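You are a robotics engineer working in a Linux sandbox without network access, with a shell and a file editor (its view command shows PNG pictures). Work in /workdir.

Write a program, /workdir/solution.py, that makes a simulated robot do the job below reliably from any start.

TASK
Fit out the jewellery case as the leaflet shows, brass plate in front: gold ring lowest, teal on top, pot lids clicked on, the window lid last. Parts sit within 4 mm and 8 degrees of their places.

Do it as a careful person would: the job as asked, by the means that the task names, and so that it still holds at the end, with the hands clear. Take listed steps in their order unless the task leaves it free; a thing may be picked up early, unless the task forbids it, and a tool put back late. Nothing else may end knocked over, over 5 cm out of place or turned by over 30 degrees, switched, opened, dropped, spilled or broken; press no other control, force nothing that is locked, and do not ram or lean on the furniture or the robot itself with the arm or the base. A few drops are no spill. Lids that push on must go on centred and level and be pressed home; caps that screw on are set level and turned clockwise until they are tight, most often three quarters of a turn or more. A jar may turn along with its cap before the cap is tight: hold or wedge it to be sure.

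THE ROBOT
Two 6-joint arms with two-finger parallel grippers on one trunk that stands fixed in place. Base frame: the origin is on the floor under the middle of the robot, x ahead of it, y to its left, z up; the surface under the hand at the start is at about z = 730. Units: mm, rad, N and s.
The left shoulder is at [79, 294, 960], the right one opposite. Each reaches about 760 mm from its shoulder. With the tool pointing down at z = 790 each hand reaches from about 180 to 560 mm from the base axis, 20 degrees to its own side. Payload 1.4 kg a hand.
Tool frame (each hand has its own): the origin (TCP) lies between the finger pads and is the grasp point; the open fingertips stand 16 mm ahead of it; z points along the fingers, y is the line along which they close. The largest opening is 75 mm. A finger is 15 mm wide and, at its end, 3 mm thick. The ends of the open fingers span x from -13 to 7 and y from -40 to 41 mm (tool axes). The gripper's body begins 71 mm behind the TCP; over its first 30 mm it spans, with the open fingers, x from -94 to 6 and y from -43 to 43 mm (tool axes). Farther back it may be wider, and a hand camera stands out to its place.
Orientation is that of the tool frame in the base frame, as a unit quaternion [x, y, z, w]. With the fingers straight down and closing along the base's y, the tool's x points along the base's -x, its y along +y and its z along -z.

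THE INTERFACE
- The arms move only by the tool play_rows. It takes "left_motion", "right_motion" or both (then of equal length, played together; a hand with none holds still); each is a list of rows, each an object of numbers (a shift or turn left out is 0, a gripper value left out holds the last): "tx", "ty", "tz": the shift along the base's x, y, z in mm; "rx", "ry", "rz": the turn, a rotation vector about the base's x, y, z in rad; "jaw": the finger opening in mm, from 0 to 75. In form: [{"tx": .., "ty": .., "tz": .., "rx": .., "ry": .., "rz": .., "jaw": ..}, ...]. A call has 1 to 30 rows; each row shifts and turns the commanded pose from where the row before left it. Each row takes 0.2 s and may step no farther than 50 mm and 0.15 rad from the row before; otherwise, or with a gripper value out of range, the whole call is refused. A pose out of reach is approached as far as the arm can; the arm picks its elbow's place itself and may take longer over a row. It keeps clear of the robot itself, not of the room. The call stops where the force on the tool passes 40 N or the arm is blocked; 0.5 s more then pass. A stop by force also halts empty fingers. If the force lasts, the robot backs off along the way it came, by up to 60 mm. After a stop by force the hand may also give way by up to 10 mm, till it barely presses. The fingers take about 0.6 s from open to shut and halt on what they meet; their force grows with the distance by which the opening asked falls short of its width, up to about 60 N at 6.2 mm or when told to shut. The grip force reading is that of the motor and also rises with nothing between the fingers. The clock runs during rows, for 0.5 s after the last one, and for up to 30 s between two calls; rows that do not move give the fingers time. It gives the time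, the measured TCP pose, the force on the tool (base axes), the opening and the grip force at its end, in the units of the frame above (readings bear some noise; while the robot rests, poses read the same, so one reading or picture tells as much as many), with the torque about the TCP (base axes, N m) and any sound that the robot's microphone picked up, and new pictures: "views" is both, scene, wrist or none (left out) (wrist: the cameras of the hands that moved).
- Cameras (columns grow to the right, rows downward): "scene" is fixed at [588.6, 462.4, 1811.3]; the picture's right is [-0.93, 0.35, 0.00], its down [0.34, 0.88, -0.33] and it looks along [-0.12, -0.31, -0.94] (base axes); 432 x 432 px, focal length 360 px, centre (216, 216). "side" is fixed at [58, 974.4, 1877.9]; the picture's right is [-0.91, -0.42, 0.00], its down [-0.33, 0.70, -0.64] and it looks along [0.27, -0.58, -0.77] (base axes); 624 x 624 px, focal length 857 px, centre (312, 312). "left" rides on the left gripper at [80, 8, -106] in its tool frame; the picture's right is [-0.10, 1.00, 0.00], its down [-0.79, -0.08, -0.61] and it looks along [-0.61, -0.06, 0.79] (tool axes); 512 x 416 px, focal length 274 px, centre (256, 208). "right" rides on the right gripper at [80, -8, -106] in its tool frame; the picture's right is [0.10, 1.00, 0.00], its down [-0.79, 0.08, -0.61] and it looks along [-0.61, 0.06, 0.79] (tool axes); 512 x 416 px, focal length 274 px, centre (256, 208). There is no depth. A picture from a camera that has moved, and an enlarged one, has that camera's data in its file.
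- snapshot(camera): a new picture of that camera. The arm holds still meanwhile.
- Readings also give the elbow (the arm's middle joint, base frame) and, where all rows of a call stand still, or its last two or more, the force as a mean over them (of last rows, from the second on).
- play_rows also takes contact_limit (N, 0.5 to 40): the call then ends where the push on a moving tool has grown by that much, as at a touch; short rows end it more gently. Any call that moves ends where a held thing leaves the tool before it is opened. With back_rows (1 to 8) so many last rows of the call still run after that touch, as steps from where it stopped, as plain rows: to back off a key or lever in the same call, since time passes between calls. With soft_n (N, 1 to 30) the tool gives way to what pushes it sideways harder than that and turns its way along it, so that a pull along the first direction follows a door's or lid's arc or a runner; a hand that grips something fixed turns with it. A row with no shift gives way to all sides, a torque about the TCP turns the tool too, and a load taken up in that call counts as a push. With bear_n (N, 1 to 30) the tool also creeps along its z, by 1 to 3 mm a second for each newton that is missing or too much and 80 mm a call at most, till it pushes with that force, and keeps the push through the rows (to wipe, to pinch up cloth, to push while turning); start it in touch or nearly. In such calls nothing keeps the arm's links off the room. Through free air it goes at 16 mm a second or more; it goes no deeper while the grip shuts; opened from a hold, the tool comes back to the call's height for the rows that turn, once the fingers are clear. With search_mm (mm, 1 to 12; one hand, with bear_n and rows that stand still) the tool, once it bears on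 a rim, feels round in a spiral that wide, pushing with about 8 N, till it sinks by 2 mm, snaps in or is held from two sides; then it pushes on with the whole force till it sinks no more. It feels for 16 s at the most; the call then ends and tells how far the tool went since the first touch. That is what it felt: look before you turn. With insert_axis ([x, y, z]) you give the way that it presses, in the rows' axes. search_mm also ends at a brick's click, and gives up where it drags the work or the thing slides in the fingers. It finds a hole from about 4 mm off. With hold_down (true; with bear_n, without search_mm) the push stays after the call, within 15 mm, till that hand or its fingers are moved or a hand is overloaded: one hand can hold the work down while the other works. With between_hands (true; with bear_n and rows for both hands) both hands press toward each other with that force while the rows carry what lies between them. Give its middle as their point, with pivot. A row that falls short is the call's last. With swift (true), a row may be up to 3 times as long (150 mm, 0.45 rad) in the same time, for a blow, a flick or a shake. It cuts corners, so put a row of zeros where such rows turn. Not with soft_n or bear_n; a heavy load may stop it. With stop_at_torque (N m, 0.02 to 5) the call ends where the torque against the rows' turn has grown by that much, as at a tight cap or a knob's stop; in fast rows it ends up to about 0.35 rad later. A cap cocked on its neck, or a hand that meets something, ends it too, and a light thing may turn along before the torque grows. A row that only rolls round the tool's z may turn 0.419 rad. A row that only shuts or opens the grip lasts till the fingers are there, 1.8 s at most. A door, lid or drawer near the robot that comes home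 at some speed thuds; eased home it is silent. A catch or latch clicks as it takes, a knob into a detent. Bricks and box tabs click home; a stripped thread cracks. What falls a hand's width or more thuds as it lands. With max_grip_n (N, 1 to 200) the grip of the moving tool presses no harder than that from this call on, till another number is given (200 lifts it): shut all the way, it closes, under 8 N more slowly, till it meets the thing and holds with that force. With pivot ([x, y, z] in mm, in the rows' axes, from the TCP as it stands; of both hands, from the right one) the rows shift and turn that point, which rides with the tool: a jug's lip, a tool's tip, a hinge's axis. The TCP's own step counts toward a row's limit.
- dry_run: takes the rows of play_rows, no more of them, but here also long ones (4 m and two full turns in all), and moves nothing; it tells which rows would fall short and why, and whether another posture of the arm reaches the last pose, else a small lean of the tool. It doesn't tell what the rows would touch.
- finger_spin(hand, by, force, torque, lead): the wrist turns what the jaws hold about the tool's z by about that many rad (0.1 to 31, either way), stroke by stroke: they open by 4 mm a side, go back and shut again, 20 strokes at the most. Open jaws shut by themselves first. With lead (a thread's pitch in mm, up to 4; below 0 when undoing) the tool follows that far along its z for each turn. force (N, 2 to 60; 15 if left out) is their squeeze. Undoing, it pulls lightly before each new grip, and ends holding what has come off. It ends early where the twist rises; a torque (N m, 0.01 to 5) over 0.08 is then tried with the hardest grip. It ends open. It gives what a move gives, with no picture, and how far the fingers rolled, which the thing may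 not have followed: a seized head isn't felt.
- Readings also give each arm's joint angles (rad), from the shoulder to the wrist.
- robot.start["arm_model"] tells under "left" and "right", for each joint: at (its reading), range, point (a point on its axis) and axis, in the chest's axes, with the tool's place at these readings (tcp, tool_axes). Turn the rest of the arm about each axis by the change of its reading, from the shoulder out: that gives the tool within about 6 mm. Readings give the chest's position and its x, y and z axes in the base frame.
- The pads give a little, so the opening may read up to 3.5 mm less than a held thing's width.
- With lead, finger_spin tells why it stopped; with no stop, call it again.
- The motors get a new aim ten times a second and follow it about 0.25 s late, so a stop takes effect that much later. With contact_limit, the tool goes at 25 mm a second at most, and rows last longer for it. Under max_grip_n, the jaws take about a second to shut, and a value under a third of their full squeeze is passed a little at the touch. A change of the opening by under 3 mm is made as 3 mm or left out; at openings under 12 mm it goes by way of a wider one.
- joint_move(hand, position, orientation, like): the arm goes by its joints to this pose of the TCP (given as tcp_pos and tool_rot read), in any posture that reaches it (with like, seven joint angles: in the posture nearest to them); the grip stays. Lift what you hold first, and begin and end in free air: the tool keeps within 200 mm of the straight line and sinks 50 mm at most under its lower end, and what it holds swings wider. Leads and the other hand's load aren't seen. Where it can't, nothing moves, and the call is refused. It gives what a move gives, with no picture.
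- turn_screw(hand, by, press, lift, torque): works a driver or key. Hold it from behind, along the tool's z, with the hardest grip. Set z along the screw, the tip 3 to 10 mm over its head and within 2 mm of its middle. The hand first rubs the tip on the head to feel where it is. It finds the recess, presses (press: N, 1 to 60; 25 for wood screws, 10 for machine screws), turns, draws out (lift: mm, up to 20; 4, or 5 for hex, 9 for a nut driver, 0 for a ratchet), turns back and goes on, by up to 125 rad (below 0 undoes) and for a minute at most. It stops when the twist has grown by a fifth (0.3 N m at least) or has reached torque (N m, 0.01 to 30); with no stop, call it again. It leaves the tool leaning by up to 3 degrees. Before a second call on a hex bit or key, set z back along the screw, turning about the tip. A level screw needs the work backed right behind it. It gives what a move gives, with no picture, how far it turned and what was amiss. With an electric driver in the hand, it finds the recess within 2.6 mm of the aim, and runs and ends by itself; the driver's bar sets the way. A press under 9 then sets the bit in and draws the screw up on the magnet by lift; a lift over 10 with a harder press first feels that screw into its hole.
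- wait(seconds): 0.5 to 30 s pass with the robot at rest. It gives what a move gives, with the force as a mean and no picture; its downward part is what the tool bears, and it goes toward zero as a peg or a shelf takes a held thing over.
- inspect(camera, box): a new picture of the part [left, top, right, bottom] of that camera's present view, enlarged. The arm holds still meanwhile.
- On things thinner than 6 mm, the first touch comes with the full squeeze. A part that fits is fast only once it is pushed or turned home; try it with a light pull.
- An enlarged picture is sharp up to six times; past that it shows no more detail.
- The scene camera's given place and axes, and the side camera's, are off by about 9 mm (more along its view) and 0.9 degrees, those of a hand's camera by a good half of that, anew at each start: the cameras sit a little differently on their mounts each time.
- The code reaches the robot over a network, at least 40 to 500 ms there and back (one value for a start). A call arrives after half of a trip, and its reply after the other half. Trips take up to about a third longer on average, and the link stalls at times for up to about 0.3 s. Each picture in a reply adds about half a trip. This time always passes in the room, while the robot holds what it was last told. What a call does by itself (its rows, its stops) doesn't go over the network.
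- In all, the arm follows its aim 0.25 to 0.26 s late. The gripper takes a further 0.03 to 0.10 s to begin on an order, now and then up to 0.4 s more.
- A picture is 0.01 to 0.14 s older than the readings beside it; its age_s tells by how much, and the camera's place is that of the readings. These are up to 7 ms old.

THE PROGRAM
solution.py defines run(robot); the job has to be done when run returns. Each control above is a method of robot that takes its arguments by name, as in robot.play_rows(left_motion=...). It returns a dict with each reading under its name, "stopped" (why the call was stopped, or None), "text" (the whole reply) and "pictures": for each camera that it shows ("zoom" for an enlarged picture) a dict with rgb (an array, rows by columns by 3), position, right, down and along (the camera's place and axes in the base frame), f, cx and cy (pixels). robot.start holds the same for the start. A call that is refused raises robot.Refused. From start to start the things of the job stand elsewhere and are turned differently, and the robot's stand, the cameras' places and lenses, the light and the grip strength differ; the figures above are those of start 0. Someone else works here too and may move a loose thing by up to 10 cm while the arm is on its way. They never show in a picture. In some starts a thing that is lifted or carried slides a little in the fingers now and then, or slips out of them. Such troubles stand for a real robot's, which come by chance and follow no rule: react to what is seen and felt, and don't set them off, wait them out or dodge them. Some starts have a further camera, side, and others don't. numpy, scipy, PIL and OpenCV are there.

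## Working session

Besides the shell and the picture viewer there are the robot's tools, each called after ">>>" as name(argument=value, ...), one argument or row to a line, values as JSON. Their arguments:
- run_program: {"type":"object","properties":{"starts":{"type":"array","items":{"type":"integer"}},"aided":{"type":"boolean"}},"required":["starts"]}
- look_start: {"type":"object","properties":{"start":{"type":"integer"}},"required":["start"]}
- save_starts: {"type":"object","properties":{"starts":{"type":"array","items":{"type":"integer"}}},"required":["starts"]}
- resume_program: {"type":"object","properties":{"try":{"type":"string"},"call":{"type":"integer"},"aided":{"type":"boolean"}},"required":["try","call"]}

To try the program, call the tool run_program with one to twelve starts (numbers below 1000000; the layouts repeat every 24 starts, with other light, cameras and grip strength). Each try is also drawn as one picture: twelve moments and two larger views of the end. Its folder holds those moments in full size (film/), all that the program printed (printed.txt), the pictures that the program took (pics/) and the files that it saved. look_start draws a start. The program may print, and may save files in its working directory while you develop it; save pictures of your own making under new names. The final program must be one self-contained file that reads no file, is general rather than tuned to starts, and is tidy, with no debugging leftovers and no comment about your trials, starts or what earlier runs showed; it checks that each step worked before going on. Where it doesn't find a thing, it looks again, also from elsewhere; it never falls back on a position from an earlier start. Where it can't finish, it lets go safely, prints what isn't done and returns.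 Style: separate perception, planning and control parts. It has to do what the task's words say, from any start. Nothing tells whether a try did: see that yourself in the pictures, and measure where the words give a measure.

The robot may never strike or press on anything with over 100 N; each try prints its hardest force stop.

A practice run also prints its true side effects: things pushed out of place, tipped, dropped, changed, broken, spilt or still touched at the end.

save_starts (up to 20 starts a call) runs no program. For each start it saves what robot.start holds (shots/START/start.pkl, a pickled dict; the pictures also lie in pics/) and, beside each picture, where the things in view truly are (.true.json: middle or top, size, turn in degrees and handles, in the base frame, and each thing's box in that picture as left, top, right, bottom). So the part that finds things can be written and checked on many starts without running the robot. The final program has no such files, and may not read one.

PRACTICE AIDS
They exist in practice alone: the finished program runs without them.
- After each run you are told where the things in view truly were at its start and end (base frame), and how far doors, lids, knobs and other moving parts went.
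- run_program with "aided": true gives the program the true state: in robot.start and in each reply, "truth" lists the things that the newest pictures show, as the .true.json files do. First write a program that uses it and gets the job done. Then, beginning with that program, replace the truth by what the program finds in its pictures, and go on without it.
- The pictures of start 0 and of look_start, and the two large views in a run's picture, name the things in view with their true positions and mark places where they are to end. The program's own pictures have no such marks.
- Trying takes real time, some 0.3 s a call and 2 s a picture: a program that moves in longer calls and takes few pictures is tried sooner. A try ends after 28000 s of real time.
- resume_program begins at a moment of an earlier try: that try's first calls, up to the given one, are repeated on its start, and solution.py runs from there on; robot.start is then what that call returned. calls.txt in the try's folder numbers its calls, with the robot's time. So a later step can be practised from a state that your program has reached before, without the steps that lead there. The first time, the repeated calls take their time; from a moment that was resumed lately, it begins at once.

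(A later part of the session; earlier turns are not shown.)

```bash
cd /workdir; cat src/50_plan.py; cat dev/harness.py dev/mk.py
```

```text
# ============================================================================ planning

CRUISE = MAT + 74
Move = namedtuple('Move', 'hand grasp start opening release parting halt cost')


def bearing(hand, point):
    way = point - hand.kinematics.base
    return np.arctan2(way[1], way[0])


def view_poses(hand, point, distances, leans, scene, floor=CRUISE):
    """Safe postures in which the camera sees a point clear of the fingers: joint angles and cameras."""
    axes = np.array([tool_axes(yaw + bearing(hand, point), lean, side) for yaw, lean, side in grid(span(1.5, 0.375), leans, span(0.4, 0.4))])
    ahead = np.array([distance * unit(np.array([0, -above, 1])) for distance, above in grid(distances, [0.25, 0.42])])
    poses = np.repeat(axes, len(ahead), axis=0)
    poses[:, :3, 3] = point - apply(axes @ hand.calibration.mount, ahead).reshape(-1, 3)
    q, room = hand.kinematics.solve(poses)
    poses, q = poses[room > 0.14], q[room > 0.14]
    skin = apply(poses, Gripper(75).skin()[::2])
    safe = (skin[..., 2].min(1) > floor) & (stand_room(skin).min(1) > 25) & (scene.leaflet_room(skin).min(1) > 25)
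    return q[safe], poses[safe] @ hand.calibration.mount


def sight(cameras, spots):
    """How well each camera shows each spot beyond its fingers, and the direction in which it sees it."""
    way = spots - cameras[:, None, :3, 3]
    x, y, z = np.moveaxis(way @ cameras[:, :3, :3], -1, 0)
    framed = (np.abs(x) < 0.8 * z) & (y > -0.66 * z) & (y < -0.16 * z)
    return framed * np.abs(unit(way)[..., 2]) ** 1.5 * np.minimum(300 / norm(way, axis=-1), 1.3), unit(way)


def lookout(hand, scene, spots, known=(), floor=CRUISE + 10):
    """The posture that adds most to what the known views show of some spots, and how much it adds."""
    options = [view_poses(hand, spot, [220, 290, 370, 460], np.arange(-0.45, 0.8, 0.2), scene, floor) for spot in spots[::len(spots) // 9 + 1]]
    q, cameras = map(np.concatenate, zip(*options))
    if not len(q):
        return None, 0.0
    gain, directions = sight(cameras, spots)
    for view in known:
        quality, direction = sight(view.camera[None], spots)
        alike = np.exp(-(norm(directions - direction, axis=-1) / 0.35) ** 2)
        gain *= 1 - np.minimum(quality / 0.6, 1) * (0.6 + 0.4 * alike)
    gain = gain.mean(1) / (1 + 0.04 * np.abs(q - hand.q).sum(1))
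    return q[gain.argmax()], gain.max()


def clearance(limbs, others):
    return (norm(limbs[:, None, :3] - others[:, :3], axis=-1) - limbs[:, None, 3] - others[:, 3]).min()


def watch_post(helper, hand, scene, part, pose):
    """A posture, clear of the working hand, from which the helper best sees what that hand's camera cannot of a held part."""
    tool, middle = pose @ hand.grasp.pose, apply(pose, part.shape.core.mean(0))
    working = np.vstack([hand.kinematics.limbs(q) for q in (hand.q, hand.kinematics.solve(shift(-30 * Z) @ tool)[0])])
    q, cameras = view_poses(helper, middle, [270, 330, 400, 480], np.arange(-0.1, 1.1, 0.15), scene, CRUISE + 5)
    way = unit(cameras[:, :3, 3] - middle)
    merit = (0.25 + np.abs(way @ tool[:3, 1])) * np.minimum(way[:, 2] / 0.5, 1) / norm(cameras[:, :3, 3] - middle, axis=1) ** 0.5
    core = apply(pose, part.shape.core)
    blockers = [Body(Gripper(hand.gap), tool), Body(CASE, scene.case)]
    options = []
    for k in np.argsort(-merit):
        if clearance(helper.kinematics.limbs(q[k]), working) > 55:
            view = View(helper.robot.start['pictures'][helper.side], cameras[k], [Body(Gripper(75), helper.kinematics.pose(q[k]))])
            options.append((merit[k] * view.sees(core, blockers, 15).mean(), k))
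            if len(options) == 40:
                break
    for _, k in sorted(options, reverse=True):
        path = helper.kinematics.solve(np.array(route(helper, helper.kinematics.pose(q[k]), scene)))[0]
        if min(clearance(helper.kinematics.limbs(each), working) for each in path) > 45:
            return q[k]
    return None


def calibration_tour(hand, scene, count):
    """Postures that differ as much as they can and all show the case from safely above."""
    options = view_poses(hand, apply(scene.case, [0, 0, 30]), [230, 300, 380], [-0.15, 0.1, 0.35, 0.6], scene, MAT + 120)[0]
    chosen, scale = [hand.q], np.array([1, 1.5, 1.2, 1.2, 2, 0.6])
    while len(chosen) <= count:
        chosen.append(options[norm((options[:, None] - chosen) * scale, axis=2).min(1).argmax()])
    tour, rest = chosen[:1], chosen[1:]
    while rest:
        tour.append(rest.pop(int(np.argmin(np.abs(np.array(rest) - tour[-1]).max(1)))))
    return tour[1:]


def straight(start, goal):
    """Poses along the straight way from one pose to another."""
    step = difference(goal, start)
    count = int(max(norm(step[:3]) / 8, norm(step[3:]) / 0.05)) + 1
    return [nudged(start, step * (k + 1) / count) for k in range(count)]


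def route(hand, goal, scene, load=np.zeros((0, 3))):
    """Poses along a way to the goal: up, across at a safe height and clear of the leaflet, and down."""
    points = np.vstack([Gripper(75).skin(), load])
    first, last = hover_over(hand.pose, load), hover_over(goal, load)
    ends = [hand.kinematics.confined(hand.kinematics.solve(pose)[0]) for pose in (first, last)]
    across = np.array([hover_over(hand.kinematics.pose(q), load) for q in np.linspace(*ends, 25)[1:-1]])
    ramp = np.minimum(np.arange(1, 24), np.arange(23, 0, -1)).clip(0, 4) / 4
    for _ in range(4):
        lack = np.maximum(30 * ramp - scene.leaflet_room(apply(across, points)).min(1), 0)
        across[:, 0, 3] -= np.maximum(lack, gaussian_filter1d(1.5 * lack, 2.5) * ramp)
        lack = np.maximum(25 * ramp - stand_room(apply(across, points)).min(1), 0)
        across[:, [0, 2], 3] += 0.7 * np.maximum(lack, gaussian_filter1d(1.5 * lack, 2.5) * ramp)[:, None]
    return straight(hand.pose, first) + list(across) + [last] + straight(last, goal)


def posture_costs(hand, tools):
    """How awkward it is for an arm to hold its tool at each pose and to lift it from there."""
    q, room = hand.kinematics.solve(tools)
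    room = np.minimum(room, hand.kinematics.solve(shift(Z * 70) @ tools)[1] + 0.05)
    slant = np.arccos(np.clip(-tools[..., 2, 2], -1, 1))
    cost = 1.5 * slant ** 2 + 40 * np.maximum(0.35 - room, 0) ** 2 + 0.1 * q[..., 5] ** 2 + 0.5 * q[..., 4] ** 2
    return np.where((room > 0.03) & (slant < 1.1), cost, np.inf)


def crowding_costs(tools, opening, scene, part, ground):
    """How nearly the hand, opened so far, touches other things at each tool pose."""
    skin = Gripper(opening).skin()
    margin = np.interp(skin[:, 2], [-70, -20], [5, 0])
    points = apply(tools, skin)
    above = (points[..., 2] - ground - margin).min(1)
    cost = np.where(above > -0.5, 0.1 * np.maximum(3 - above, 0) ** 2, np.inf)
    for room in scene.leaflet_room(points).min(1), stand_room(points).min(1) + 3:
        cost += np.where(room > 3, 0.005 * np.maximum(25 - room, 0) ** 2, np.inf)
    row, column = np.nonzero((points[..., 2] < MAT + 70) & np.isfinite(cost)[:, None])
    points = points[row, column]
    for body in scene.bodies(but=part):
        wanted = 4.0 if Body(CASE, scene.case).distance(body.pose[None, :3, 3], 60)[0] < 45 else 10.0
        near = np.flatnonzero(np.abs(points[:, :2] - body.pose[:2, 3]).max(1) < norm(body.high[:2]) + 16)
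        room = np.full(len(tools), wanted)
        np.minimum.at(room, row[near], body.distance(points[near], 16) - margin[column[near]])
        cost += np.where(room > 0.05 * wanted, 4 * (1 - room / wanted) ** 2, np.inf)
    return cost


def release_opening(width):
    return min(max(width + 4, 13), 75)


def pick_openings(width):
    """Openings with which to come down on a thing, each with its cost."""
    return [(min(width + 20, 75), 0.0), (min(width + 10, 75), 1.0), (release_opening(width), 3.0)]


def release_openings(width):
    """Openings with which to let go of a thing, each with its cost."""
    return [(opening, 0.15 * cost) for opening, cost in pick_openings(width)]


def repeat_costs(hand, tools, part):
    """How much each tool pose resembles those with which the hand has had no luck at this part."""
    cost = np.zeros(tools.shape[:-2])
    for side, tool in part.failures:
        turned = norm(tools[..., :3, :3] - tool[:3, :3], axis=(-2, -1)) / 0.4
        cost += 2.5 * (side == hand.side) * np.exp(-turned ** 2 - (norm(tools[..., :3, 3] - tool[:3, 3], axis=-1) / 30) ** 2)
    return cost


def grasp_table(hand, scene, part, grasps, variants, openings, ground):
    """For each grasp of a part its least cost over some (pose, cost) variants, with that pose and opening."""
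    poses = np.array([pose @ twin for pose, _ in variants for twin in part.kind.twins])
    tools = poses[:, None] @ np.array([grasp.pose for grasp in grasps])
    base = posture_costs(hand, tools) + repeat_costs(hand, tools, part)
    base += np.repeat([cost for _, cost in variants], len(part.kind.twins))[:, None]
    widths = np.array([grasp.width for grasp in grasps])
    cost, chosen = np.full(base.shape, np.inf), np.zeros(base.shape)
    for width in np.unique(widths):
        for opening, extra in openings(width):
            todo = (base + extra < cost.min(0)) & (widths == width)
            if todo.any():
                fresh = np.full(base.shape, np.inf)
                fresh[todo] = base[todo] + extra + crowding_costs(tools[todo], opening, scene, part, ground)
                cost, chosen = np.minimum(cost, fresh), np.where(fresh < cost, opening, chosen)
    best, columns = cost.argmin(0), np.arange(len(grasps))
    return cost[best, columns], poses[best], chosen[best, columns]


def lowest(shape, pose):
    return apply(pose, shape.hull)[:, 2].min()


def pick_variants(part):
    """The part's pose, and for light blocks and racked dividers also poses into which closing fingers will ease it."""
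    variants = [(part.pose, 0.0)]
    if part.kind in (ROLL, PILLOW) and not part.inside:
        centre = apply(part.pose, [0, 0, 18])
        variants += [(turn(Z * angle * DEG, centre) @ part.pose, 0.22 * abs(angle)) for angle in (10, -10, 20, -20)]
        if tilt_of(part.pose) < 0.5:
            variants += [(part.pose @ turn(X * angle * DEG, 20 * Z), 0.25 * abs(angle)) for angle in (8, -8, 14, -14)]
    if part.racked:
        variants += [(part.pose @ turn(X * angle * DEG, 4 * Z), 0.15 * abs(angle)) for angle in (4, -4, 7, -7)]
    return variants


def halts(hands, scene, part):
    """Roomy spots on the mat where a part can be put down for a new grasp: handy for both arms, or for one."""
    spots = apply(scene.table, grid(np.arange(-185, 90, 15), np.arange(-410, 420, 15), [0]))
    spots[:, 2] = MAT
    room = np.min([body.distance(spots + Z * height, 90) for body in scene.bodies(but=part) for height in (6, 20)], axis=0)
    room -= norm(part.shape.hull[:, :2], axis=1).max()
    reaches = [norm(spots[:, :2] - hand.kinematics.base[:2], axis=1) for hand in hands]
    chosen = []
    for reach in [np.maximum(*reaches)] * 3 + reaches:
        cost = np.where(room > 8, np.abs(reach - 420) / 30 - np.minimum(room, 35) / 15, np.inf)
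        if np.isfinite(cost.min()):
            chosen.append(spots[cost.argmin()])
            room[norm(spots - chosen[-1], axis=1) < 50] = 0
    return chosen


def destination(scene, part):
    """Where a part belongs now: in the case, and in line with the parts that it goes onto or between."""
    place = part.place.copy()
    if part.onto:
        place[:2, 3] = np.mean([apply(inverse(scene.case) @ other.pose, 28 * Z)[:2] for other in part.onto], axis=0)
    return scene.case @ place


def nearest_twin(kind, pose, near):
    """Of the poses that look the same as this one, that which is turned least from another."""
    if kind.round:
        return pose @ turn(Z * yaw_of(inverse(pose) @ near))
    return min(pose @ kind.twins, key=lambda twin: norm(difference(twin, near)[3:]))


def hover_over(tool, load=np.zeros((0, 3))):
    """The tool pose raised until the hand and its load are clear of everything on the table."""
    points = apply(tool, np.vstack([Gripper(75).skin(), load]))
    levels = np.where(stand_room(points * [1, 1, 0]) < 15, STAND_TOP + 15, CRUISE)
    return shift(Z * max(0, (levels - points[:, 2]).max())) @ tool


def order_by_reach(hands, scene):
    """Within the leaflet's step for the soft parts and the post, take the near ones first: they are in the way of the far."""
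    slots = [k for k, part in enumerate(scene.parts) if part.kind in (POST, PILLOW, ROLL)]
    places = [part.place for part in scene.parts if part.kind is ROLL]
    ordered = sorted((scene.parts[k] for k in slots), key=lambda part: min(norm(part.pose[:3, 3] - hand.kinematics.base) for hand in hands))
    for k, part in zip(slots, ordered):
        scene.parts[k], part.place = part, places.pop(0) if part.kind is ROLL else part.place
    rolls = [part for part in ordered if part.kind is ROLL]
    rolls[-1].onto = rolls[:-1]


def find_blocker(hands, scene, part):
    """The loose part without which an arm could take this one, if there is any."""
    loose = [other for other in scene.parts if other is not part and not other.inside and other.kind.radius < 50 and other.pose is not None]
    loose.sort(key=lambda other: norm(other.pose[:3, 3] - part.pose[:3, 3]))
    trial = copy.copy(scene)
    for count, other in enumerate(loose[:5], 1):
        trial.parts = [each for each in scene.parts if each not in loose[:count]]
        if plan_move(hands, trial, part):
            return other
    return None


def plan_move(hands, scene, part, holder=None, aside=False):
    """The next move on the cheapest way of a part to its place: straight there, or to a halt for a new grasp.

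    If a hand holds the part already, the move goes on from the grip that it has. A part that is only to be
    put aside goes to a halt. Gives None where there is no way.
    """
    def tables(variants, openings, ground):
        return [np.array(column) for column in zip(*(grasp_table(hand, scene, part, grasps, variants, openings, ground) for hand in hands))]

    grasps = part.kind.grasps + ([holder.grasp] if holder else [])
    goal, own = destination(scene, part), np.array([grasp.cost for grasp in grasps])
    pick, starts, openings = tables(pick_variants(part), pick_openings, lowest(part.shape, part.pose))
    if holder:
        pick[:] = np.inf
        pick[hands.index(holder), -1] = 0
    onward, releases, partings = tables([(goal @ pose, cost) for pose, cost in part.kind.releases], release_openings, MAT)
    halting = np.zeros(onward.shape, bool)
    if not np.isfinite(pick.min()):
        return None
    if aside or (part.kind.radius < 50 and (pick + own + onward).min() > onward.min() + 4.5):
        rests = part.kind.rests if part.kind is ROLL and tilt_of(part.pose) > 0.5 else part.kind.rests[:1]
        tipped = UPRIGHT + (rocked((0, 10.5, 0), (12, 20), 0.1) if len(rests) > 1 else [])
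        stops = []
        for spot, rest in itertools.product(halts(hands, scene, part), rests):
            upright = tilt_of(rest) < 0.1
            for yaw in [0] if part.kind.round else np.arange(0, 180 if upright else 360, 30) * DEG:
                pose = standing(*spot, yaw) @ rest
                put = tables([(pose @ change, cost) for change, cost in (tipped if upright else UPRIGHT)], release_openings, MAT)
                stops.append((put, tables([(pose, 0.0)], pick_openings, MAT)[0]))
        for _ in rests:
            known = np.zeros(onward.shape) if aside else onward.copy()
            onward[aside] = np.inf
            for (put, poses, gaps), again in stops:
                via = put + 3 + (again + own + known).min()
                better = via < onward
                onward[better], releases[better], partings[better], halting[better] = via[better], poses[better], gaps[better], True
    total = pick + own + onward
    best = np.unravel_index(total.argmin(), total.shape)
    if not np.isfinite(total[best]):
        return None
    return Move(hands[best[0]], grasps[best[1]], inverse(part.pose) @ starts[best], openings[best],
                releases[best] if halting[best] else inverse(goal) @ releases[best], partings[best], halting[best], total[best])

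import time,pickle,base64,traceback,zlib,os
np.set_printoptions(precision=1,suppress=True,linewidth=220,floatmode='fixed',sign=' ')
_out=open('out.txt','w');_t0=time.time();_kept=[];_creeps=[];_R=None;os.makedirs('k',exist_ok=True)
def log(*a): print('%d|'%(_R.calls if _R else 0),*a,file=_out,flush=True)
class Proxy:
    def __init__(s,robot,start,calls): s.r=robot;s.start=start;s.Refused=robot.Refused;s.calls=calls;s.time=0;s.truth={}
    def __getattr__(s,n):
        def f(**k):
            s.calls+=1
            r=getattr(s.r,n)(**k);s.time=r.get('time',s.time)
            for p in (r.get('pictures') or {}).values(): p['call']=s.calls
            extra=[l[:260] for l in r['text'].split('\n') if l.strip() and not l.startswith(('picture','left joints allow','right joints allow','time:','stops so far','left_','right_','chest '))]
            if n not in('inspect','snapshot') and (r.get('stopped') or extra): log('   TEXT',r.get('stopped'),extra)
            if r.get('truth'): s.truth=r['truth']
            return r
        return f
_vi=View.__init__
def _vinit(s,picture,camera,hands=()): _vi(s,picture,camera,hands);s.call=picture.get('call',0)
View.__init__=_vinit
def keep(tag,views,bodies):
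    ims=[]
    for v in views:
        im=np.ascontiguousarray(v.rgb[:,:,::-1])
        for b in bodies:
            if not v.sees(apply(b.pose,b.shape.ridges[::7,:3])).any(): continue
            for p in v.outline(b.shape,b.pose,[o for o in bodies if o is not b],spacing=6).pixels: cv2.circle(im,tuple(int(round(c*16)) for c in p),10,(0,255,255),-1,cv2.LINE_AA,4)
        cv2.putText(im,'%d %s'%(v.call,tag),(3,410),0,.5,(255,255,255),1);ims.append(im)
    while len(ims)>2 and len(ims)%3: ims.append(ims[0]*0)
    cv2.imwrite('k/%04d.jpg'%_R.calls,np.vstack([np.hstack(ims[i:i+3]) for i in range(0,len(ims),3)]),[1,88])
    _kept.append((tag,_R.calls,[(v.call,v.camera,v.focal,v.centre,[(h.pose,h.shape.gap) for h in v.hands]) for v in views],scene_state(_J.scene),[h.grasp and tuple(h.grasp) for h in _J.hands]))
def describe(m,p,sc):
    t=p.pose@m.start@m.grasp.pose;g=(m.release if m.halt else destination(sc,p)@m.release)
    rel='halt(%d,%d)t%d'%(*g[:2,3],tilt_of(g)/DEG) if m.halt else 'h%d t%d'%(lowest(p.shape,m.release)+.5,tilt_of(m.release)/DEG+.5)
    mis=min(norm(difference(m.start@tw,np.eye(4))[3:]) for tw in p.kind.twins)/DEG
    return '%s w%d o%d s%d/%d%s %s c%.1f'%(m.hand.side[0].upper(),m.grasp.width,m.opening,np.arccos(min(1,-t[2,2]))/DEG+.5,np.arccos(min(1,-(g@m.grasp.pose)[2,2]))/DEG+.5,' mis%d'%mis if mis>1 else '',rel,m.cost)
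def scene_state(sc): return dict(case=sc.case,table=sc.table,rack=sc.rack and sc.rack.pose,parts=[(p.name,p.place,p.pose,p.inside,[sc.parts.index(o) for o in p.onto],p.racked) for p in sc.parts])
def scene_from(st):
    sc=Scene(st['case']);sc.table=st['table'];sc.rack=None if st['rack'] is None else Body(RACK,st['rack']);pool=sc.parts;sc.parts=[]
    for name,place,pose,inside,onto,*racked in st['parts']:
        p=next(q for q in pool if q.name==name);pool.remove(p);p.pose=pose;p.inside=inside;p.racked=racked[0] if racked else 'divider' in name
        if p.kind is ROLL: p.place=place
        sc.parts.append(p)
    for p,t in zip(sc.parts,st['parts']): p.onto=[sc.parts[k] for k in t[4]]
    return sc
def light(r): return {k:v for k,v in r.items() if k not in('pictures','truth')}
class Stop(Exception): pass
def checkpoint(job,part):
    if part.inside: return
    k=job.scene.parts.index(part)
    start=light(_R.start);start['pictures']={s:{a:b for a,b in _R.start['pictures'][s].items() if a!='rgb'} for s in('left','right')}
    st=dict(start=start,calls=_R.calls,scene=scene_state(job.scene),busy=[h in job.busy for h in job.hands],
            hands=[dict(heading=h.heading,motor=h.motor,aim=h.aim,slack=h.slack,reply=light(h.reply),dev=h.calibration.deviations,terms=h.friction.terms,spread=h.friction.spread) for h in job.hands])
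    pickle.dump(st,open('ck%d.pkl'%k,'wb'));pickle.dump(_kept,open('kept.pkl','wb'));pickle.dump(_creeps,open('creeps.pkl','wb'))
    log('=== %d %s  sim %d real %d cpu %d'%(k,part.name,_R.time,time.time()-_t0,time.process_time()))
    if k>=STOP: raise Stop
def run(robot):
    global _R,_J
    st=pickle.loads(zlib.decompress(base64.b64decode(STATE))) if STATE else None
    if st:
        for p in st['start']['pictures'].values(): p['rgb']=np.zeros((416,512,3),np.uint8)
    _R=Proxy(robot,st['start'] if st else robot.start,st['calls'] if st else 0);_J=job=Job(_R)
    if st:
        job.scene=scene_from(st['scene']);job.busy={h for h,b in zip(job.hands,st['busy']) if b}
        for h,d in zip(job.hands,st['hands']):
            h.motor,h.aim,h.slack,h.reply,h.picture=d['motor'],d['aim'],d['slack'],d['reply'],None;h.calibration.adopt(d['dev']);h.heading=d.get('heading',STILL);h.friction.terms,h.friction.spread=d['terms'],d['spread']
    try: experiment(job) if 'experiment' in globals() else job.finish() if hasattr(job,'finish') else job.do()
    except Stop: pass
    except Exception: log(traceback.format_exc());print(traceback.format_exc()[-300:])
    log('END sim %d real %d cpu %d'%(_R.time,time.time()-_t0,time.process_time()));pickle.dump(_kept,open('kept.pkl','wb'));pickle.dump(_creeps,open('creeps.pkl','wb'))
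"""mk.py [stop=K] [from=RUN:K] [extra.py]  -> solution.py with the dev harness"""
import sys,glob,base64,zlib,pickle,py_compile
s=''.join(open(f).read() for f in sorted(glob.glob('/workdir/src/*.py')));stop=99;state='';extra=''
for a in sys.argv[1:]:
    if a.startswith('stop='): stop=int(a[5:])
    elif a.startswith('from='):
        run,k=a[5:].split(':');run=glob.glob(f'/workdir/runs/{run}*')[0];raw=open(f'{run}/ck{k}.pkl','rb').read();state=base64.b64encode(zlib.compress(raw)).decode();print('resume',run,'call',pickle.loads(raw)['calls'])
    else: extra+=open(a).read()
open('/workdir/solution.py','w').write(s+open('/workdir/dev/harness.py').read()+f'\nSTOP={stop}\nSTATE={state!r}\n'+extra)
py_compile.compile('/workdir/solution.py',doraise=True)
```

```bash
cd /workdir; for s in 1 2; do grep -E "POSE|arr|trim|sink" runs/025_start$s/out.txt | cut -c1-130; done
```

```text
2| POSE left [ 497.7  109.7  835.0] 0.5 [-0.2  0.1  7.9 -3.2 -7.6  0.9]
3|   arr [ 0.9  1.3 -1.4  1.3 -2.1  1.4]
4|   trim [-1.3 -0.2  0.5  4.0  4.5 -3.1]
5|   trim [  0.7  -0.2   4.0   7.9  -8.5 -19.4]
6|   trim [  0.6  -0.5   3.6   7.0  -7.6 -17.5]
7|   sink 2.3 [  1.1  -0.6  -0.9  11.3  -1.6 -21.7] 3.0
8|   sink 0.7 [  1.0  -0.4  -0.7  13.0  -1.8 -25.2] 2.6
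9|   sink -0.0 [ -0.4  -0.1   0.0  14.9   2.4 -25.8] 2.6
10| POSE left [ 400.1  138.1  835.0] 0.0 [-0.3  0.1  8.0 -3.8 -9.4  1.6]
11|   arr [-0.3  0.9  0.9  0.3 -1.3  1.3]
12|   trim [ 1.2  0.5  2.6 -0.3 -1.4 15.7]
13|   trim [ 0.9 -0.6  2.6 -5.8  0.7 17.5]
14|   trim [ 0.3 -0.5  0.5 -5.0  6.6 21.2]
15|   sink 3.4 [ 1.2 -0.6  1.1 -4.9  6.1 35.7] 2.8
16|   sink 1.0 [-1.1  0.3 -0.6 -0.5 18.2 38.3] 1.7
17|   sink -0.6 [ 0.3 -0.2  0.7 -2.9 14.7 55.8] 2.2
18| POSE left [ 495.7   10.8  835.0] 0.5 [-0.2  0.1  7.9 -4.1 -6.3  0.0]
19|   arr [-1.2 -0.7 -0.6 -2.1  1.0 -1.3]
20|   trim [-0.1 -1.5  2.1 -3.5 -1.1 -1.3]
21|   trim [-0.2 -0.9  2.8 -1.0 -0.2 -0.4]
22|   trim [ 1.2  0.6  3.7  6.6 -6.9  5.1]
23|   sink 2.6 [ 0.6  0.1 -1.3  0.7  4.0 28.9] 2.9
24|   sink 3.0 [-1.1  0.8 -3.0  2.5 12.9 35.1] 2.6
25|   sink -3.6 [ 0.2  0.4  3.6  4.3 -1.0  9.8] 2.2
26| POSE left [ 374.5   83.3  835.0] 0.5 [-0.3  0.2  7.9 -5.7 -8.8  1.7]
27|   arr [ 0.0  0.3  1.3 -3.2 -2.5  0.0]
28|   sink 3.7 [ 0.3 -0.3 -0.0 -0.4  2.7  3.2] 1.8
29|   sink 0.2 [ 0.7 -0.8  0.5 -3.2  2.4  7.9] 2.9
30|   sink 0.6 [-1.0  0.7 -0.6  5.3  6.7 -2.8] 3.0
31| POSE left [ 379.3   77.7  835.0] 0.5 [-0.2  0.2  7.9 -6.1 -8.6 -0.7]
32|   arr [ 0.8 -0.2  1.2 -3.9 -5.5 -3.8]
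33|   trim [-0.1  0.5  2.0  2.0  2.0 -4.5]
34|   sink 4.4 [-0.5 -0.6 -1.4 -1.6  8.8 -9.0] 2.0
35|   sink 2.0 [ -0.0  -0.1  -0.6   4.5   4.8 -22.6] 2.9
36|   sink -1.7 [  0.9  -0.6   1.7   1.7  -0.9 -24.7] 3.2
37| POSE left [463.8 -16.5 835.0] 0.26 [-0.2  0.1  8.0 -4.6 -5.9  0.3]
38|   arr [ 0.4  0.7  0.4  1.7 -1.3 -0.5]
39|   trim [ 0.3 -0.9  1.8 -6.1  0.5 -9.2]
40|   trim [  0.5  -0.5   0.8  -1.5   0.8 -22.9]
41|   sink 4.6 [  0.7  -0.7  -0.4  -0.5   2.9 -23.1] 1.6
42|   sink 3.8 [ -1.3   0.9  -2.1   6.6  11.8 -23.3] 1.9
43|   sink -4.8 [  1.1  -0.0   5.5  -0.8  -4.9 -52.3] 1.5
45| POSE right [ 374.2   18.4  835.0] 0.5 [-0.2 -0.2  7.9  6.4 -6.3 -0.2]
46|   arr [ 0.4 -1.0 -0.2 -1.3 -3.0 -2.0]
47|   trim [ 1.3  0.1  2.5 -0.2 -2.0  1.2]
48|   trim [ 0.7  0.3  2.5  0.1  0.0  5.0]
49|   trim [-1.1 -0.7  2.1 -3.9  7.3  8.6]
50|   sink 4.1 [-0.3 -0.7 -1.2 -7.4  6.1 14.0] 2.7
51|   sink 0.8 [ 0.3  0.1  0.3 -2.0  3.7 10.4] 1.7
52|   sink -0.9 [ 0.7  0.5  0.9  1.9  4.2  4.1] 2.0
53| POSE right [ 419.0 -171.8  835.0] 0.13 [-0.3 -0.1  8.0  3.4 -9.3  0.1]
54|   arr [-1.4  0.1  0.5  2.9  4.5 -0.5]
55|   trim [ 0.4 -0.4  2.2  2.2  0.1 38.4]
56|   sink 3.1 [ 0.4  0.0 -0.3  1.3  6.4 30.2] 2.7
57|   sink -1.2 [  0.9   0.6   1.3   4.0   2.5  22.9] 1.8
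58|   sink -1.5 [  0.6   0.4   1.5   3.5   3.7  23.6] 1.3
59| POSE right [ 499.0 -118.2  835.0] 0.13 [-0.2 -0.1  8.0  3.1 -7.3  0.1]
60|   arr [-1.4  0.5 -1.8  2.7  7.2  0.4]
61|   trim [ 0.6 -0.0  3.2  0.4  2.1 27.6]
62|   trim [ 0.5 -0.1  3.2 -0.6  2.1 22.2]
63|   trim [  0.3   0.1   3.2   0.2   2.8  15.2]
64|   sink 3.8 [ 0.4  0.5 -2.0 -0.4  7.1  6.8] 1.1
65|   sink -0.6 [ 0.7  0.4  1.4  0.2  2.7  6.7] 0.2
66|   sink -0.6 [ 0.4 -0.2  0.7 -3.2  4.4  4.7] 2.0
67| POSE right [ 428.1   12.5  835.0] 0.26 [-0.2 -0.2  8.0  5.2 -6.1 -0.1]
68|   arr [ 0.3 -0.2  1.1 -1.9  0.1 -2.8]
69|   sink 6.4 [ -1.1  -0.9  -2.5  -7.2   9.8 -11.1] 3.1
70|   sink 1.1 [ 0.9 -0.8  2.3 -5.6 -3.7 21.1] 2.3
71|   sink -1.8 [ 0.4  0.9  1.8  2.6  1.2 -6.3] 0.8
72| POSE right [525.5 -53.9 835.0] 0.5 [-0.2 -0.1  7.9  3.4 -6.5 -0.9]
73|   arr [-1.0  0.5 -0.4  4.1  5.7  2.8]
74|   trim [ 0.6 -0.1  2.0 -1.9 -2.9 13.3]
75|   trim [ 0.8  0.3  5.8  1.7 -4.2  7.1]
76|   trim [ 0.2 -0.9  1.4 -8.8 -2.7 24.0]
77|   sink 4.1 [ 0.2 -0.0 -0.5 -2.2  3.8  7.3] 1.8
78|   sink 2.3 [ 0.6  0.4 -1.2 -0.2  4.7  3.1] 3.1
79|   sink -0.8 [ 0.4  0.3  0.8  0.5  3.9  2.8] 1.9
80| POSE right [354.0 -64.7 835.0] 0.0 [-0.2 -0.2  8.0  5.6 -7.6 -1.0]
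81|   arr [ 0.9 -0.8  1.8 -2.0 -5.0 -3.1]
82|   trim [-0.1  0.1  3.2  2.6  1.2 -2.7]
83|   trim [ -0.1   1.4   3.2   2.9   1.3 -30.9]
84|   trim [ -0.8   0.1  -0.8  -7.0   8.4 -34.7]
85|   sink 5.0 [  0.5  -0.7   0.8  -8.1   1.9 -18.7] 3.9
86|   sink 0.7 [  1.7   1.2   1.4  -4.5  -3.8 -42.5] 1.5
87|   sink 0.2 [ -0.6  -0.3  -0.2 -11.9   7.1 -42.1] 1.8
2| POSE left [ 429.6   51.2  835.0] 0.13 [-0.2  0.1  8.0 -4.8 -7.0 -0.1]
3|   arr [-0.6 -0.1 -0.7  1.5 -0.1 -1.8]
4|   trim [-0.0 -0.6  1.7 -2.6 -4.3 -9.6]
5|   sink 3.9 [  0.2  -0.4  -0.6   1.3   1.5 -24.7] 2.3
6|   sink -1.5 [  1.3  -1.1   2.4  -3.7  -5.9 -26.8] 2.5
7|   sink -1.8 [  0.7  -0.6   1.8  -0.6  -1.8 -28.3] -0.1
8| POSE left [ 411.7   64.3  835.0] 0.13 [-0.2  0.1  8.0 -4.9 -7.4  0.1]
9|   arr [ 1.7  0.3  1.9 -4.3 -5.5  2.9]
10|   trim [ 0.4 -1.9  4.0 -3.6 -4.5 -3.1]
11|   trim [  0.8  -0.7  -0.3   7.9   5.4 -34.2]
12|   trim [  0.6  -0.8  -0.3   8.5   5.2 -39.3]
13|   sink 8.3 [ -1.7   1.0  -3.1  17.2  16.6 -46.0] 2.3
14|   sink 3.8 [-0.6 -0.9  1.5  9.5  6.4  7.4] 2.3
15|   sink 1.8 [  0.8   0.4  -0.9  17.0   2.3 -16.8] 0.8
16| POSE left [ 480.5  133.5  835.0] 0.26 [-0.2  0.1  7.9 -3.1 -8.0  0.3]
17|   arr [ 1.9 -1.2  1.2 -7.3 -2.2  0.8]
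18|   trim [ 1.1 -0.5  1.9  4.9 -2.0 -5.0]
19|   trim [  0.6  -0.1   2.6   7.0  -1.8 -10.4]
20|   trim [-0.4  0.2  2.0  9.7  4.9 -7.0]
21|   sink 4.1 [-0.8 -0.1 -1.1 10.3  9.6 -3.2] 1.2
22|   sink -1.2 [ 0.5 -1.0  2.3  5.4  1.7  3.5] 1.5
23|   sink -1.1 [  0.1  -0.0   1.1  10.5   3.1 -12.0] 1.5
24| POSE left [ 358.4  175.3  835.0] 0.13 [ -0.3   0.1   7.9  -4.4 -10.9   0.2]
25|   arr [  3.7  -1.1   2.8  -4.0 -12.1  -4.3]
26|   trim [ 0.2 -0.2  0.2  2.2  7.4  4.8]
27|   sink 4.3 [-1.1  0.3  0.5  4.1 12.6  6.1] 3.1
28|   sink -0.4 [ 0.9 -0.3  1.6  1.4  3.3  0.9] 1.9
29|   sink -0.5 [ 0.9 -0.1  0.5  2.4  4.7 -2.8] 1.9
30| POSE left [ 417.6  234.4  835.0] 0.0 [-0.3  0.1  8.0 -2.4 -9.7 -1.7]
31|   arr [ 1.7 -0.5  0.4  1.9 -4.8 -1.6]
32|   trim [ 0.5 -0.6  1.9  1.8  3.2 -1.6]
33|   sink 3.5 [  0.5  -0.4  -0.5   3.2   9.2 -18.5] 2.4
34|   sink 0.3 [ -0.2  -0.0   0.2   4.3  12.9 -30.4] 2.4
35|   sink 0.2 [ -0.1  -0.0  -0.2   4.3  13.3 -30.4] 2.6
36| POSE left [ 445.3  219.0  835.0] 0.0 [-0.3  0.1  8.0 -1.8 -8.9  0.3]
37|   arr [ 2.5 -0.3  2.2 -1.8 -8.7 -3.5]
38|   trim [ 1.8 -0.3  2.9 -1.2 -5.4  0.2]
39|   trim [ 0.9 -0.2  0.3  0.2  2.1  2.4]
40|   trim [-0.2 -0.0  0.4  1.0  6.5  2.5]
41|   sink 3.9 [-1.5  0.2  0.7  2.4 13.6  3.3] 1.9
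42|   sink 1.2 [-0.3 -0.1 -0.3  1.8 10.3  5.5] 1.8
43|   sink -0.7 [ 0.3  0.1  0.7  1.2  6.7 -2.3] 2.3
47| POSE right [ 501.6 -159.9  835.0] 0.13 [-0.2 -0.1  8.0  2.4 -7.7 -0.1]
48|   arr [ 1.3  0.1  0.4 -1.6 -3.9  2.7]
49|   trim [-1.2 -0.4  1.1 -4.0  5.8 -2.9]
50|   trim [ 2.6  0.9  2.9  0.6 -7.5 -6.5]
51|   trim [ 0.5  0.1  3.0 -2.5  0.6 -7.9]
52|   sink 4.3 [ -3.1  -1.2  -2.3 -10.0  20.2  -9.9] 2.1
53|   sink 3.9 [ -1.1  -0.5  -2.5  -7.6  12.8 -11.0] 1.1
54|   sink 1.5 [  0.0  -0.2  -0.6  -6.3   7.2 -11.8] 1.5
55| POSE right [ 540.8 -176.1  835.0] 0.26 [-0.2 -0.1  8.0  2.0 -7.6  0.0]
56|   arr [ 0.3 -0.8  1.8 -2.2  2.2  3.3]
57|   trim [-0.1  0.2  2.2  3.1  4.2  2.7]
58|   sink 5.7 [ 0.0  0.5 -2.9  3.4  9.1  8.5] 2.2
59|   sink 4.2 [-0.8  0.0 -1.5  1.1 10.7 16.9] 2.7
60|   sink -1.1 [ 0.3 -0.0  2.3  1.4  3.0 23.4] 1.1
61| POSE right [ 510.2 -104.9  835.0] 0.5 [-0.2 -0.1  7.9  3.2 -7.4  0.0]
62|   arr [-0.7 -0.7 -2.1 -0.5 -2.0 -3.4]
63|   trim [-0.2  0.8  1.0  4.8  0.7 -0.1]
64|   trim [ 0.1  0.3  1.1 -1.3 -1.9 11.8]
65|   sink 5.5 [-0.6 -0.3 -1.7 -8.7  6.3 18.2] 3.0
66|   sink -1.9 [ 1.4  0.5  4.5 -2.8 -6.6 17.9] 1.5
67|   sink -1.8 [ 0.9  0.4  1.8 -3.9 -2.2 16.6] 3.1
68| POSE right [ 511.4 -111.4  835.0] 0.0 [-0.2 -0.1  8.0  2.6 -7.1 -1.2]
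69|   arr [-3.1 -0.8 -1.0 -3.9  7.7  0.2]
70|   trim [  0.4  -0.3   2.1  -2.3   6.6 -59.3]
71|   sink 0.5 [  1.9   0.7   2.5   0.2   0.1 -29.9] 0.3
72|   sink -1.8 [  1.0   0.6   1.8  -1.5   7.6 -26.3] 1.6
73|   sink -0.6 [ -0.1   1.0   0.6 -32.4  -2.2  -4.4] 0.2
74| POSE right [363.3 -39.0 835.0] 0.26 [-0.2 -0.2  7.9  6.4 -7.5 -0.2]
75|   arr [ 0.2 -0.6  0.4 -1.1 -1.2 -0.7]
76|   trim [ -0.3  -0.1   1.4   1.2   3.2 -17.7]
77|   sink 3.1 [  0.3   0.2   0.4   0.5   2.3 -13.9] 2.1
78|   sink 0.7 [ -0.7  -0.6  -0.6  -3.6   7.1 -13.8] 2.7
79|   sink -3.1 [ 0.8  0.2  3.1  1.8 -3.3 19.4] 1.8
80| POSE right [ 421.6   39.2  835.0] 0.26 [-0.2 -0.2  8.0  5.4 -5.7  0.3]
81|   arr [-1.3 -1.5 -3.1 -6.1  4.6 -0.8]
82|   trim [  0.3   0.2   2.7   3.6  -3.1 -46.0]
83|   trim [  0.5   0.5   3.4   4.9  -3.7 -57.2]
84|   trim [  1.3   1.2   4.5   6.3  -5.1 -57.5]
85|   sink 2.3 [  0.9   0.8  -1.7  -1.0   2.6 -58.0] 2.7
86|   sink -0.8 [  0.0   0.0   0.8  -2.6   4.3 -58.0] 0.1
87|   sink -0.9 [  0.1   0.1   0.9  -2.4   4.1 -58.3] 2.1
```

```bash
cd /workdir; for s in 0 3 9 12 22; do echo "--- $s"; grep -E "===|seated|rub|pressed|TROUBLE|heard|examine" runs/024_start$s/out.txt | awk '/=== 1[4-6]/{f=1} f' | awk '{ if ($2=="rub") {n++} else { if(n) print "   ("n" rubs)"; n=0; print } }' | cut -c1-120 | head -22; done
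```

```text
--- 0
400| === 14 green pot lid  sim 894 real 1404 cpu 172
436|   seated [  0.2  -0.1   1.8 -16.8 -31.0  -0.0]
437|   pressed [-0.6  0.1 -2.0 -1.5 -1.3 -2.2] [ 6.5 -3.2  6.2]
438|    TEXT None ['heard: snap']
438|   pressed [-1.8  0.3 -3.7 -2.2  1.1 -2.9] [ 6.1 -3.1 12.4]
439|   pressed [-4.6  1.3 -6.7 -0.7  7.8 -3.2] [ 5.3 -2.2 17.8]
440|   pressed [-6.6  1.6 -8.4 -1.2 13.9 -4.1] [ 2.7 -1.3 22.1]
447|  examine green pot lid left 54 172 [ 0.4  0.9  0.7  0.3  0.0 -0.0]
447| === 15 red pot lid  sim 996 real 1583 cpu 184
   (13 rubs)
494|   seated [ -0.4   0.4   4.9   5.9 -27.6   0.0]
495|    TEXT None ['heard: snap']
495|   pressed [-0.4 -0.3 -2.1 -2.2  3.9 -8.0] [-7.4  1.3 15.2]
496|   pressed [-0.8 -0.2 -3.8 -1.6  6.7 -8.0] [-4.4  0.4 21.8]
497|   pressed [-2.4 -0.7 -7.2 -4.6 15.6 -8.9] [-3.9  0.4 27.7]
499| TROUBLE the left arm stopped: stopped in row 6 (left hand): the arm was blocked (hand on something outside); the co
   (16 rubs)
535|    TEXT None ['heard: pop', 'stops so far: 1']
   (9 rubs)
542|    TEXT None ['heard: snap', 'stops so far: 1']
   (29 rubs)
585|   seated [-3.2  1.8  2.6 -9.3 -3.6 -0.0]
--- 3
328| === 14 green pot lid  sim 609 real 1030 cpu 167
   (66 rubs)
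446|   seated [  0.4   0.5   1.2 -16.1   5.6   0.0]
447|    TEXT None ['heard: snap']
447|   pressed [-0.5 -0.3 -1.7 -3.4  2.6  0.6] [-3.1 -2.3 11.7]
448|   pressed [-1.0 -0.9 -3.0 -7.8  4.3  2.0] [-6.2 -4.0 19.0]
449|   pressed [ -2.4  -1.5 -12.1 -15.9  13.1   3.1] [-2.3 -1.4 24.6]
450|   pressed [ -5.5  -3.9 -21.7 -27.3  27.7   3.3] [-0.8 -0.9 28.0]
457|  examine green pot lid right 56 154 [ 0.3  0.0 -0.4 -0.5  2.5  0.0]
457| === 15 red pot lid  sim 790 real 1360 cpu 189
   (22 rubs)
525|   seated [ -0.3  -0.1   2.9 -18.6 -16.6   0.2]
526|   pressed [-0.4  0.2 -3.2  1.6  3.1 -9.0] [-1.9  2.2 15.6]
527|    TEXT None ['heard: snap']
527|   pressed [-0.8  0.4 -5.5  3.4  6.0 -9.5] [-1.9  2.3 22.1]
528|   pressed [ -3.2   1.2 -11.6  10.0  18.1 -10.6] [-3.3  3.1 27.3]
530| TROUBLE the left arm stopped: stopped in row 6 (left hand): the arm was blocked; the commanded pose is now the meas
   (23 rubs)
579|   seated [ -0.1   0.1   0.9 -16.6 -12.6   0.1]
580|   pressed [ 0.3 -0.5 -2.0  4.1 -2.5 -5.2] [-2.7  1.9 14.5]
581|   pressed [-0.3 -0.3 -3.3  6.8 -0.6 -8.2] [-2.6  2.0 20.9]
582|   pressed [-3.8  1.1 -8.2 14.0 10.4 -9.4] [-2.1  1.1 26.5]
--- 9
402| === 14 green pot lid  sim 771 real 1244 cpu 202
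432|   seated [  0.3   0.3   0.6   8.6  14.3   0.1]
433|   pressed [-0.2 -0.2 -1.1 -1.1  1.7 -4.4] [-2.0 -1.3 11.4]
434|    TEXT None ['heard: snap']
434|   pressed [-0.5 -0.5 -3.5 -3.6  4.0 -5.1] [-3.6 -3.0 18.4]
435|   pressed [-1.4 -1.6 -6.2 -7.8  7.7 -5.6] [-0.3  0.1 24.8]
436|   pressed [ -3.2  -3.6 -14.6 -18.9  17.4  -5.6] [  0.2   1.2  28.6]
443|  examine green pot lid right 30 146 [-0.7 -0.2 -0.4  2.5  2.8 -0.0]
445|  examine green pot lid right 53 320 [-0.4 -0.8  0.4  0.2  1.3  0.0]
445| === 15 red pot lid  sim 851 real 1363 cpu 214
481|   seated [  0.3  -0.1   0.3 -21.8 -13.2   0.0]
482|    TEXT None ['heard: snap']
482|   pressed [-0.2  0.3 -1.3  1.4  2.2 -4.1] [  0.2   0.4  13.2]
483|   pressed [-0.3  0.4 -2.1  1.4  2.2 -4.1] [ 0.3 -0.7 18.7]
484|   pressed [-0.5  0.5 -3.3  1.9  3.2 -4.1] [-0.8 -0.3 26.8]
485|   pressed [-3.8  2.4 -7.7  9.7 16.9 -4.1] [-0.3  0.0 30.8]
492|  examine red pot lid left 4 156 [-0.7  0.7 -0.7  0.8  0.6  0.0]
494|  examine red pot lid left 4 343 [-0.8  0.6 -0.2  0.1  0.3 -0.0]
527|   seated [-0.2  0.3  3.2 -0.0 -1.1  0.0]
528|   pressed [-0.0  0.0 -0.5  0.3  0.4 -0.0] [-0.7  0.9 14.5]
529|   pressed [-0.3  0.3 -2.5  2.2  3.0 -7.8] [-0.3  1.8 20.7]
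530|   pressed [ 0.2  1.1 -6.3  9.0  3.9 -7.6] [-1.0  2.8 27.3]
--- 12
337| === 14 green pot lid  sim 771 real 1247 cpu 175
342| TROUBLE the green pot lid is not under the hand
351| TROUBLE the green pot lid is not under the hand
360| TROUBLE the green pot lid is not under the hand
401|   seated [  0.6  -0.6   3.9 -19.6 -27.5  -0.0]
402|   pressed [-0.6 -0.2 -0.6  2.1  0.5 -4.6] [-1.5  0.8 13.5]
403|   pressed [-1.2 -0.4 -1.5  2.1  2.8 -5.9] [-3.6  2.5 22.1]
404|   pressed [-6.1  2.0 -8.5 11.1 22.8 -7.4] [-1.0  1.4 26.9]
406| TROUBLE the left arm stopped: stopped in row 5 (left hand): the arm was blocked (hand on something outside); the co
   (11 rubs)
445|   seated [ -0.2  -0.2   1.8 -17.3 -44.9  -0.1]
446|   pressed [-0.1  0.1 -1.4  0.1  1.7  4.2] [-3.5  2.0 14.4]
447|    TEXT None ['heard: snap', 'stops so far: 1']
447|   pressed [-0.8  0.4 -3.2  1.3  5.6  7.4] [-0.6  0.3 20.6]
448|   pressed [ -4.7   2.9 -10.4  11.1  21.2   9.5] [-2.5  1.0 26.3]
450| TROUBLE the left arm stopped: stopped in row 6 (left hand): the arm was blocked; the commanded pose is now the meas
479|   seated [  0.3  -0.0   0.7 -13.9 -23.8  -0.0]
480|   pressed [-0.1  0.1 -0.7 -0.7  0.9  5.5] [-2.3  2.4 13.1]
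481|   pressed [-1.1  0.4 -2.0  2.6  3.0  7.5] [-1.3  1.8 21.4]
482|   pressed [ -5.5   2.8 -11.4  10.2  22.9  18.1] [-2.0  2.1 25.1]
483|   pressed [ -6.7   3.4 -15.6  12.4  29.4  21.8] [-1.0  1.4 30.2]
490|  examine green pot lid left 45 145 [ 0.2  0.1  0.5  2.5  2.6 -0.0]
--- 22
399| === 14 green pot lid  sim 828 real 1308 cpu 188
403| TROUBLE the green pot lid is not under the hand
   (28 rubs)
491|   seated [-0.6  0.3  4.4 13.7 27.8 -0.1]
492|   pressed [-0.4  0.1 -2.8  3.4  6.4 -0.7] [-7.6  3.8 11.9]
493|   pressed [-1.6  0.0 -6.0  7.0 12.7 -3.4] [-5.7  2.8 17.8]
494|   pressed [-3.0  0.8 -9.9 13.6 24.8 -4.6] [-5.6  3.0 23.9]
496| TROUBLE the left arm stopped: stopped in row 5 (left hand): the arm was blocked; the commanded pose is now the meas
   (14 rubs)
540|   seated [  0.0   1.8   1.7 -15.4  -1.7   0.1]
541|   pressed [-0.3 -0.4 -2.4 -2.4  2.9 -5.5] [ 0.1 -0.5 12.8]
542|   pressed [-1.0 -0.2 -5.1 -1.4  7.5 -6.0] [-3.2  1.6 19.1]
543|   pressed [-3.5  0.3 -9.7  0.4 19.2 -7.9] [-2.4  1.0 25.8]
545| TROUBLE the left arm stopped: stopped in row 4 (left hand): the arm was blocked; the commanded pose is now the meas
   (35 rubs)
618|   seated [ -0.5   0.6   2.0 -15.4   4.3  -0.0]
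619|   pressed [-0.6 -0.1 -2.5  0.7  7.1 -6.2] [-8.2  3.3  9.9]
620|   pressed [-1.7  0.1 -5.1  2.8 14.2 -9.9] [-7.2  2.4 16.6]
621|   pressed [ -4.0   1.2  -8.5   8.0  24.8 -10.4] [-3.8  0.9 23.3]
623| TROUBLE the left arm stopped: stopped in row 5 (left hand): the arm was blocked; the commanded pose is now the meas
   (108 rubs)
780|   seated [-3.1 -1.1  2.5 23.5  9.9 -0.0]
```

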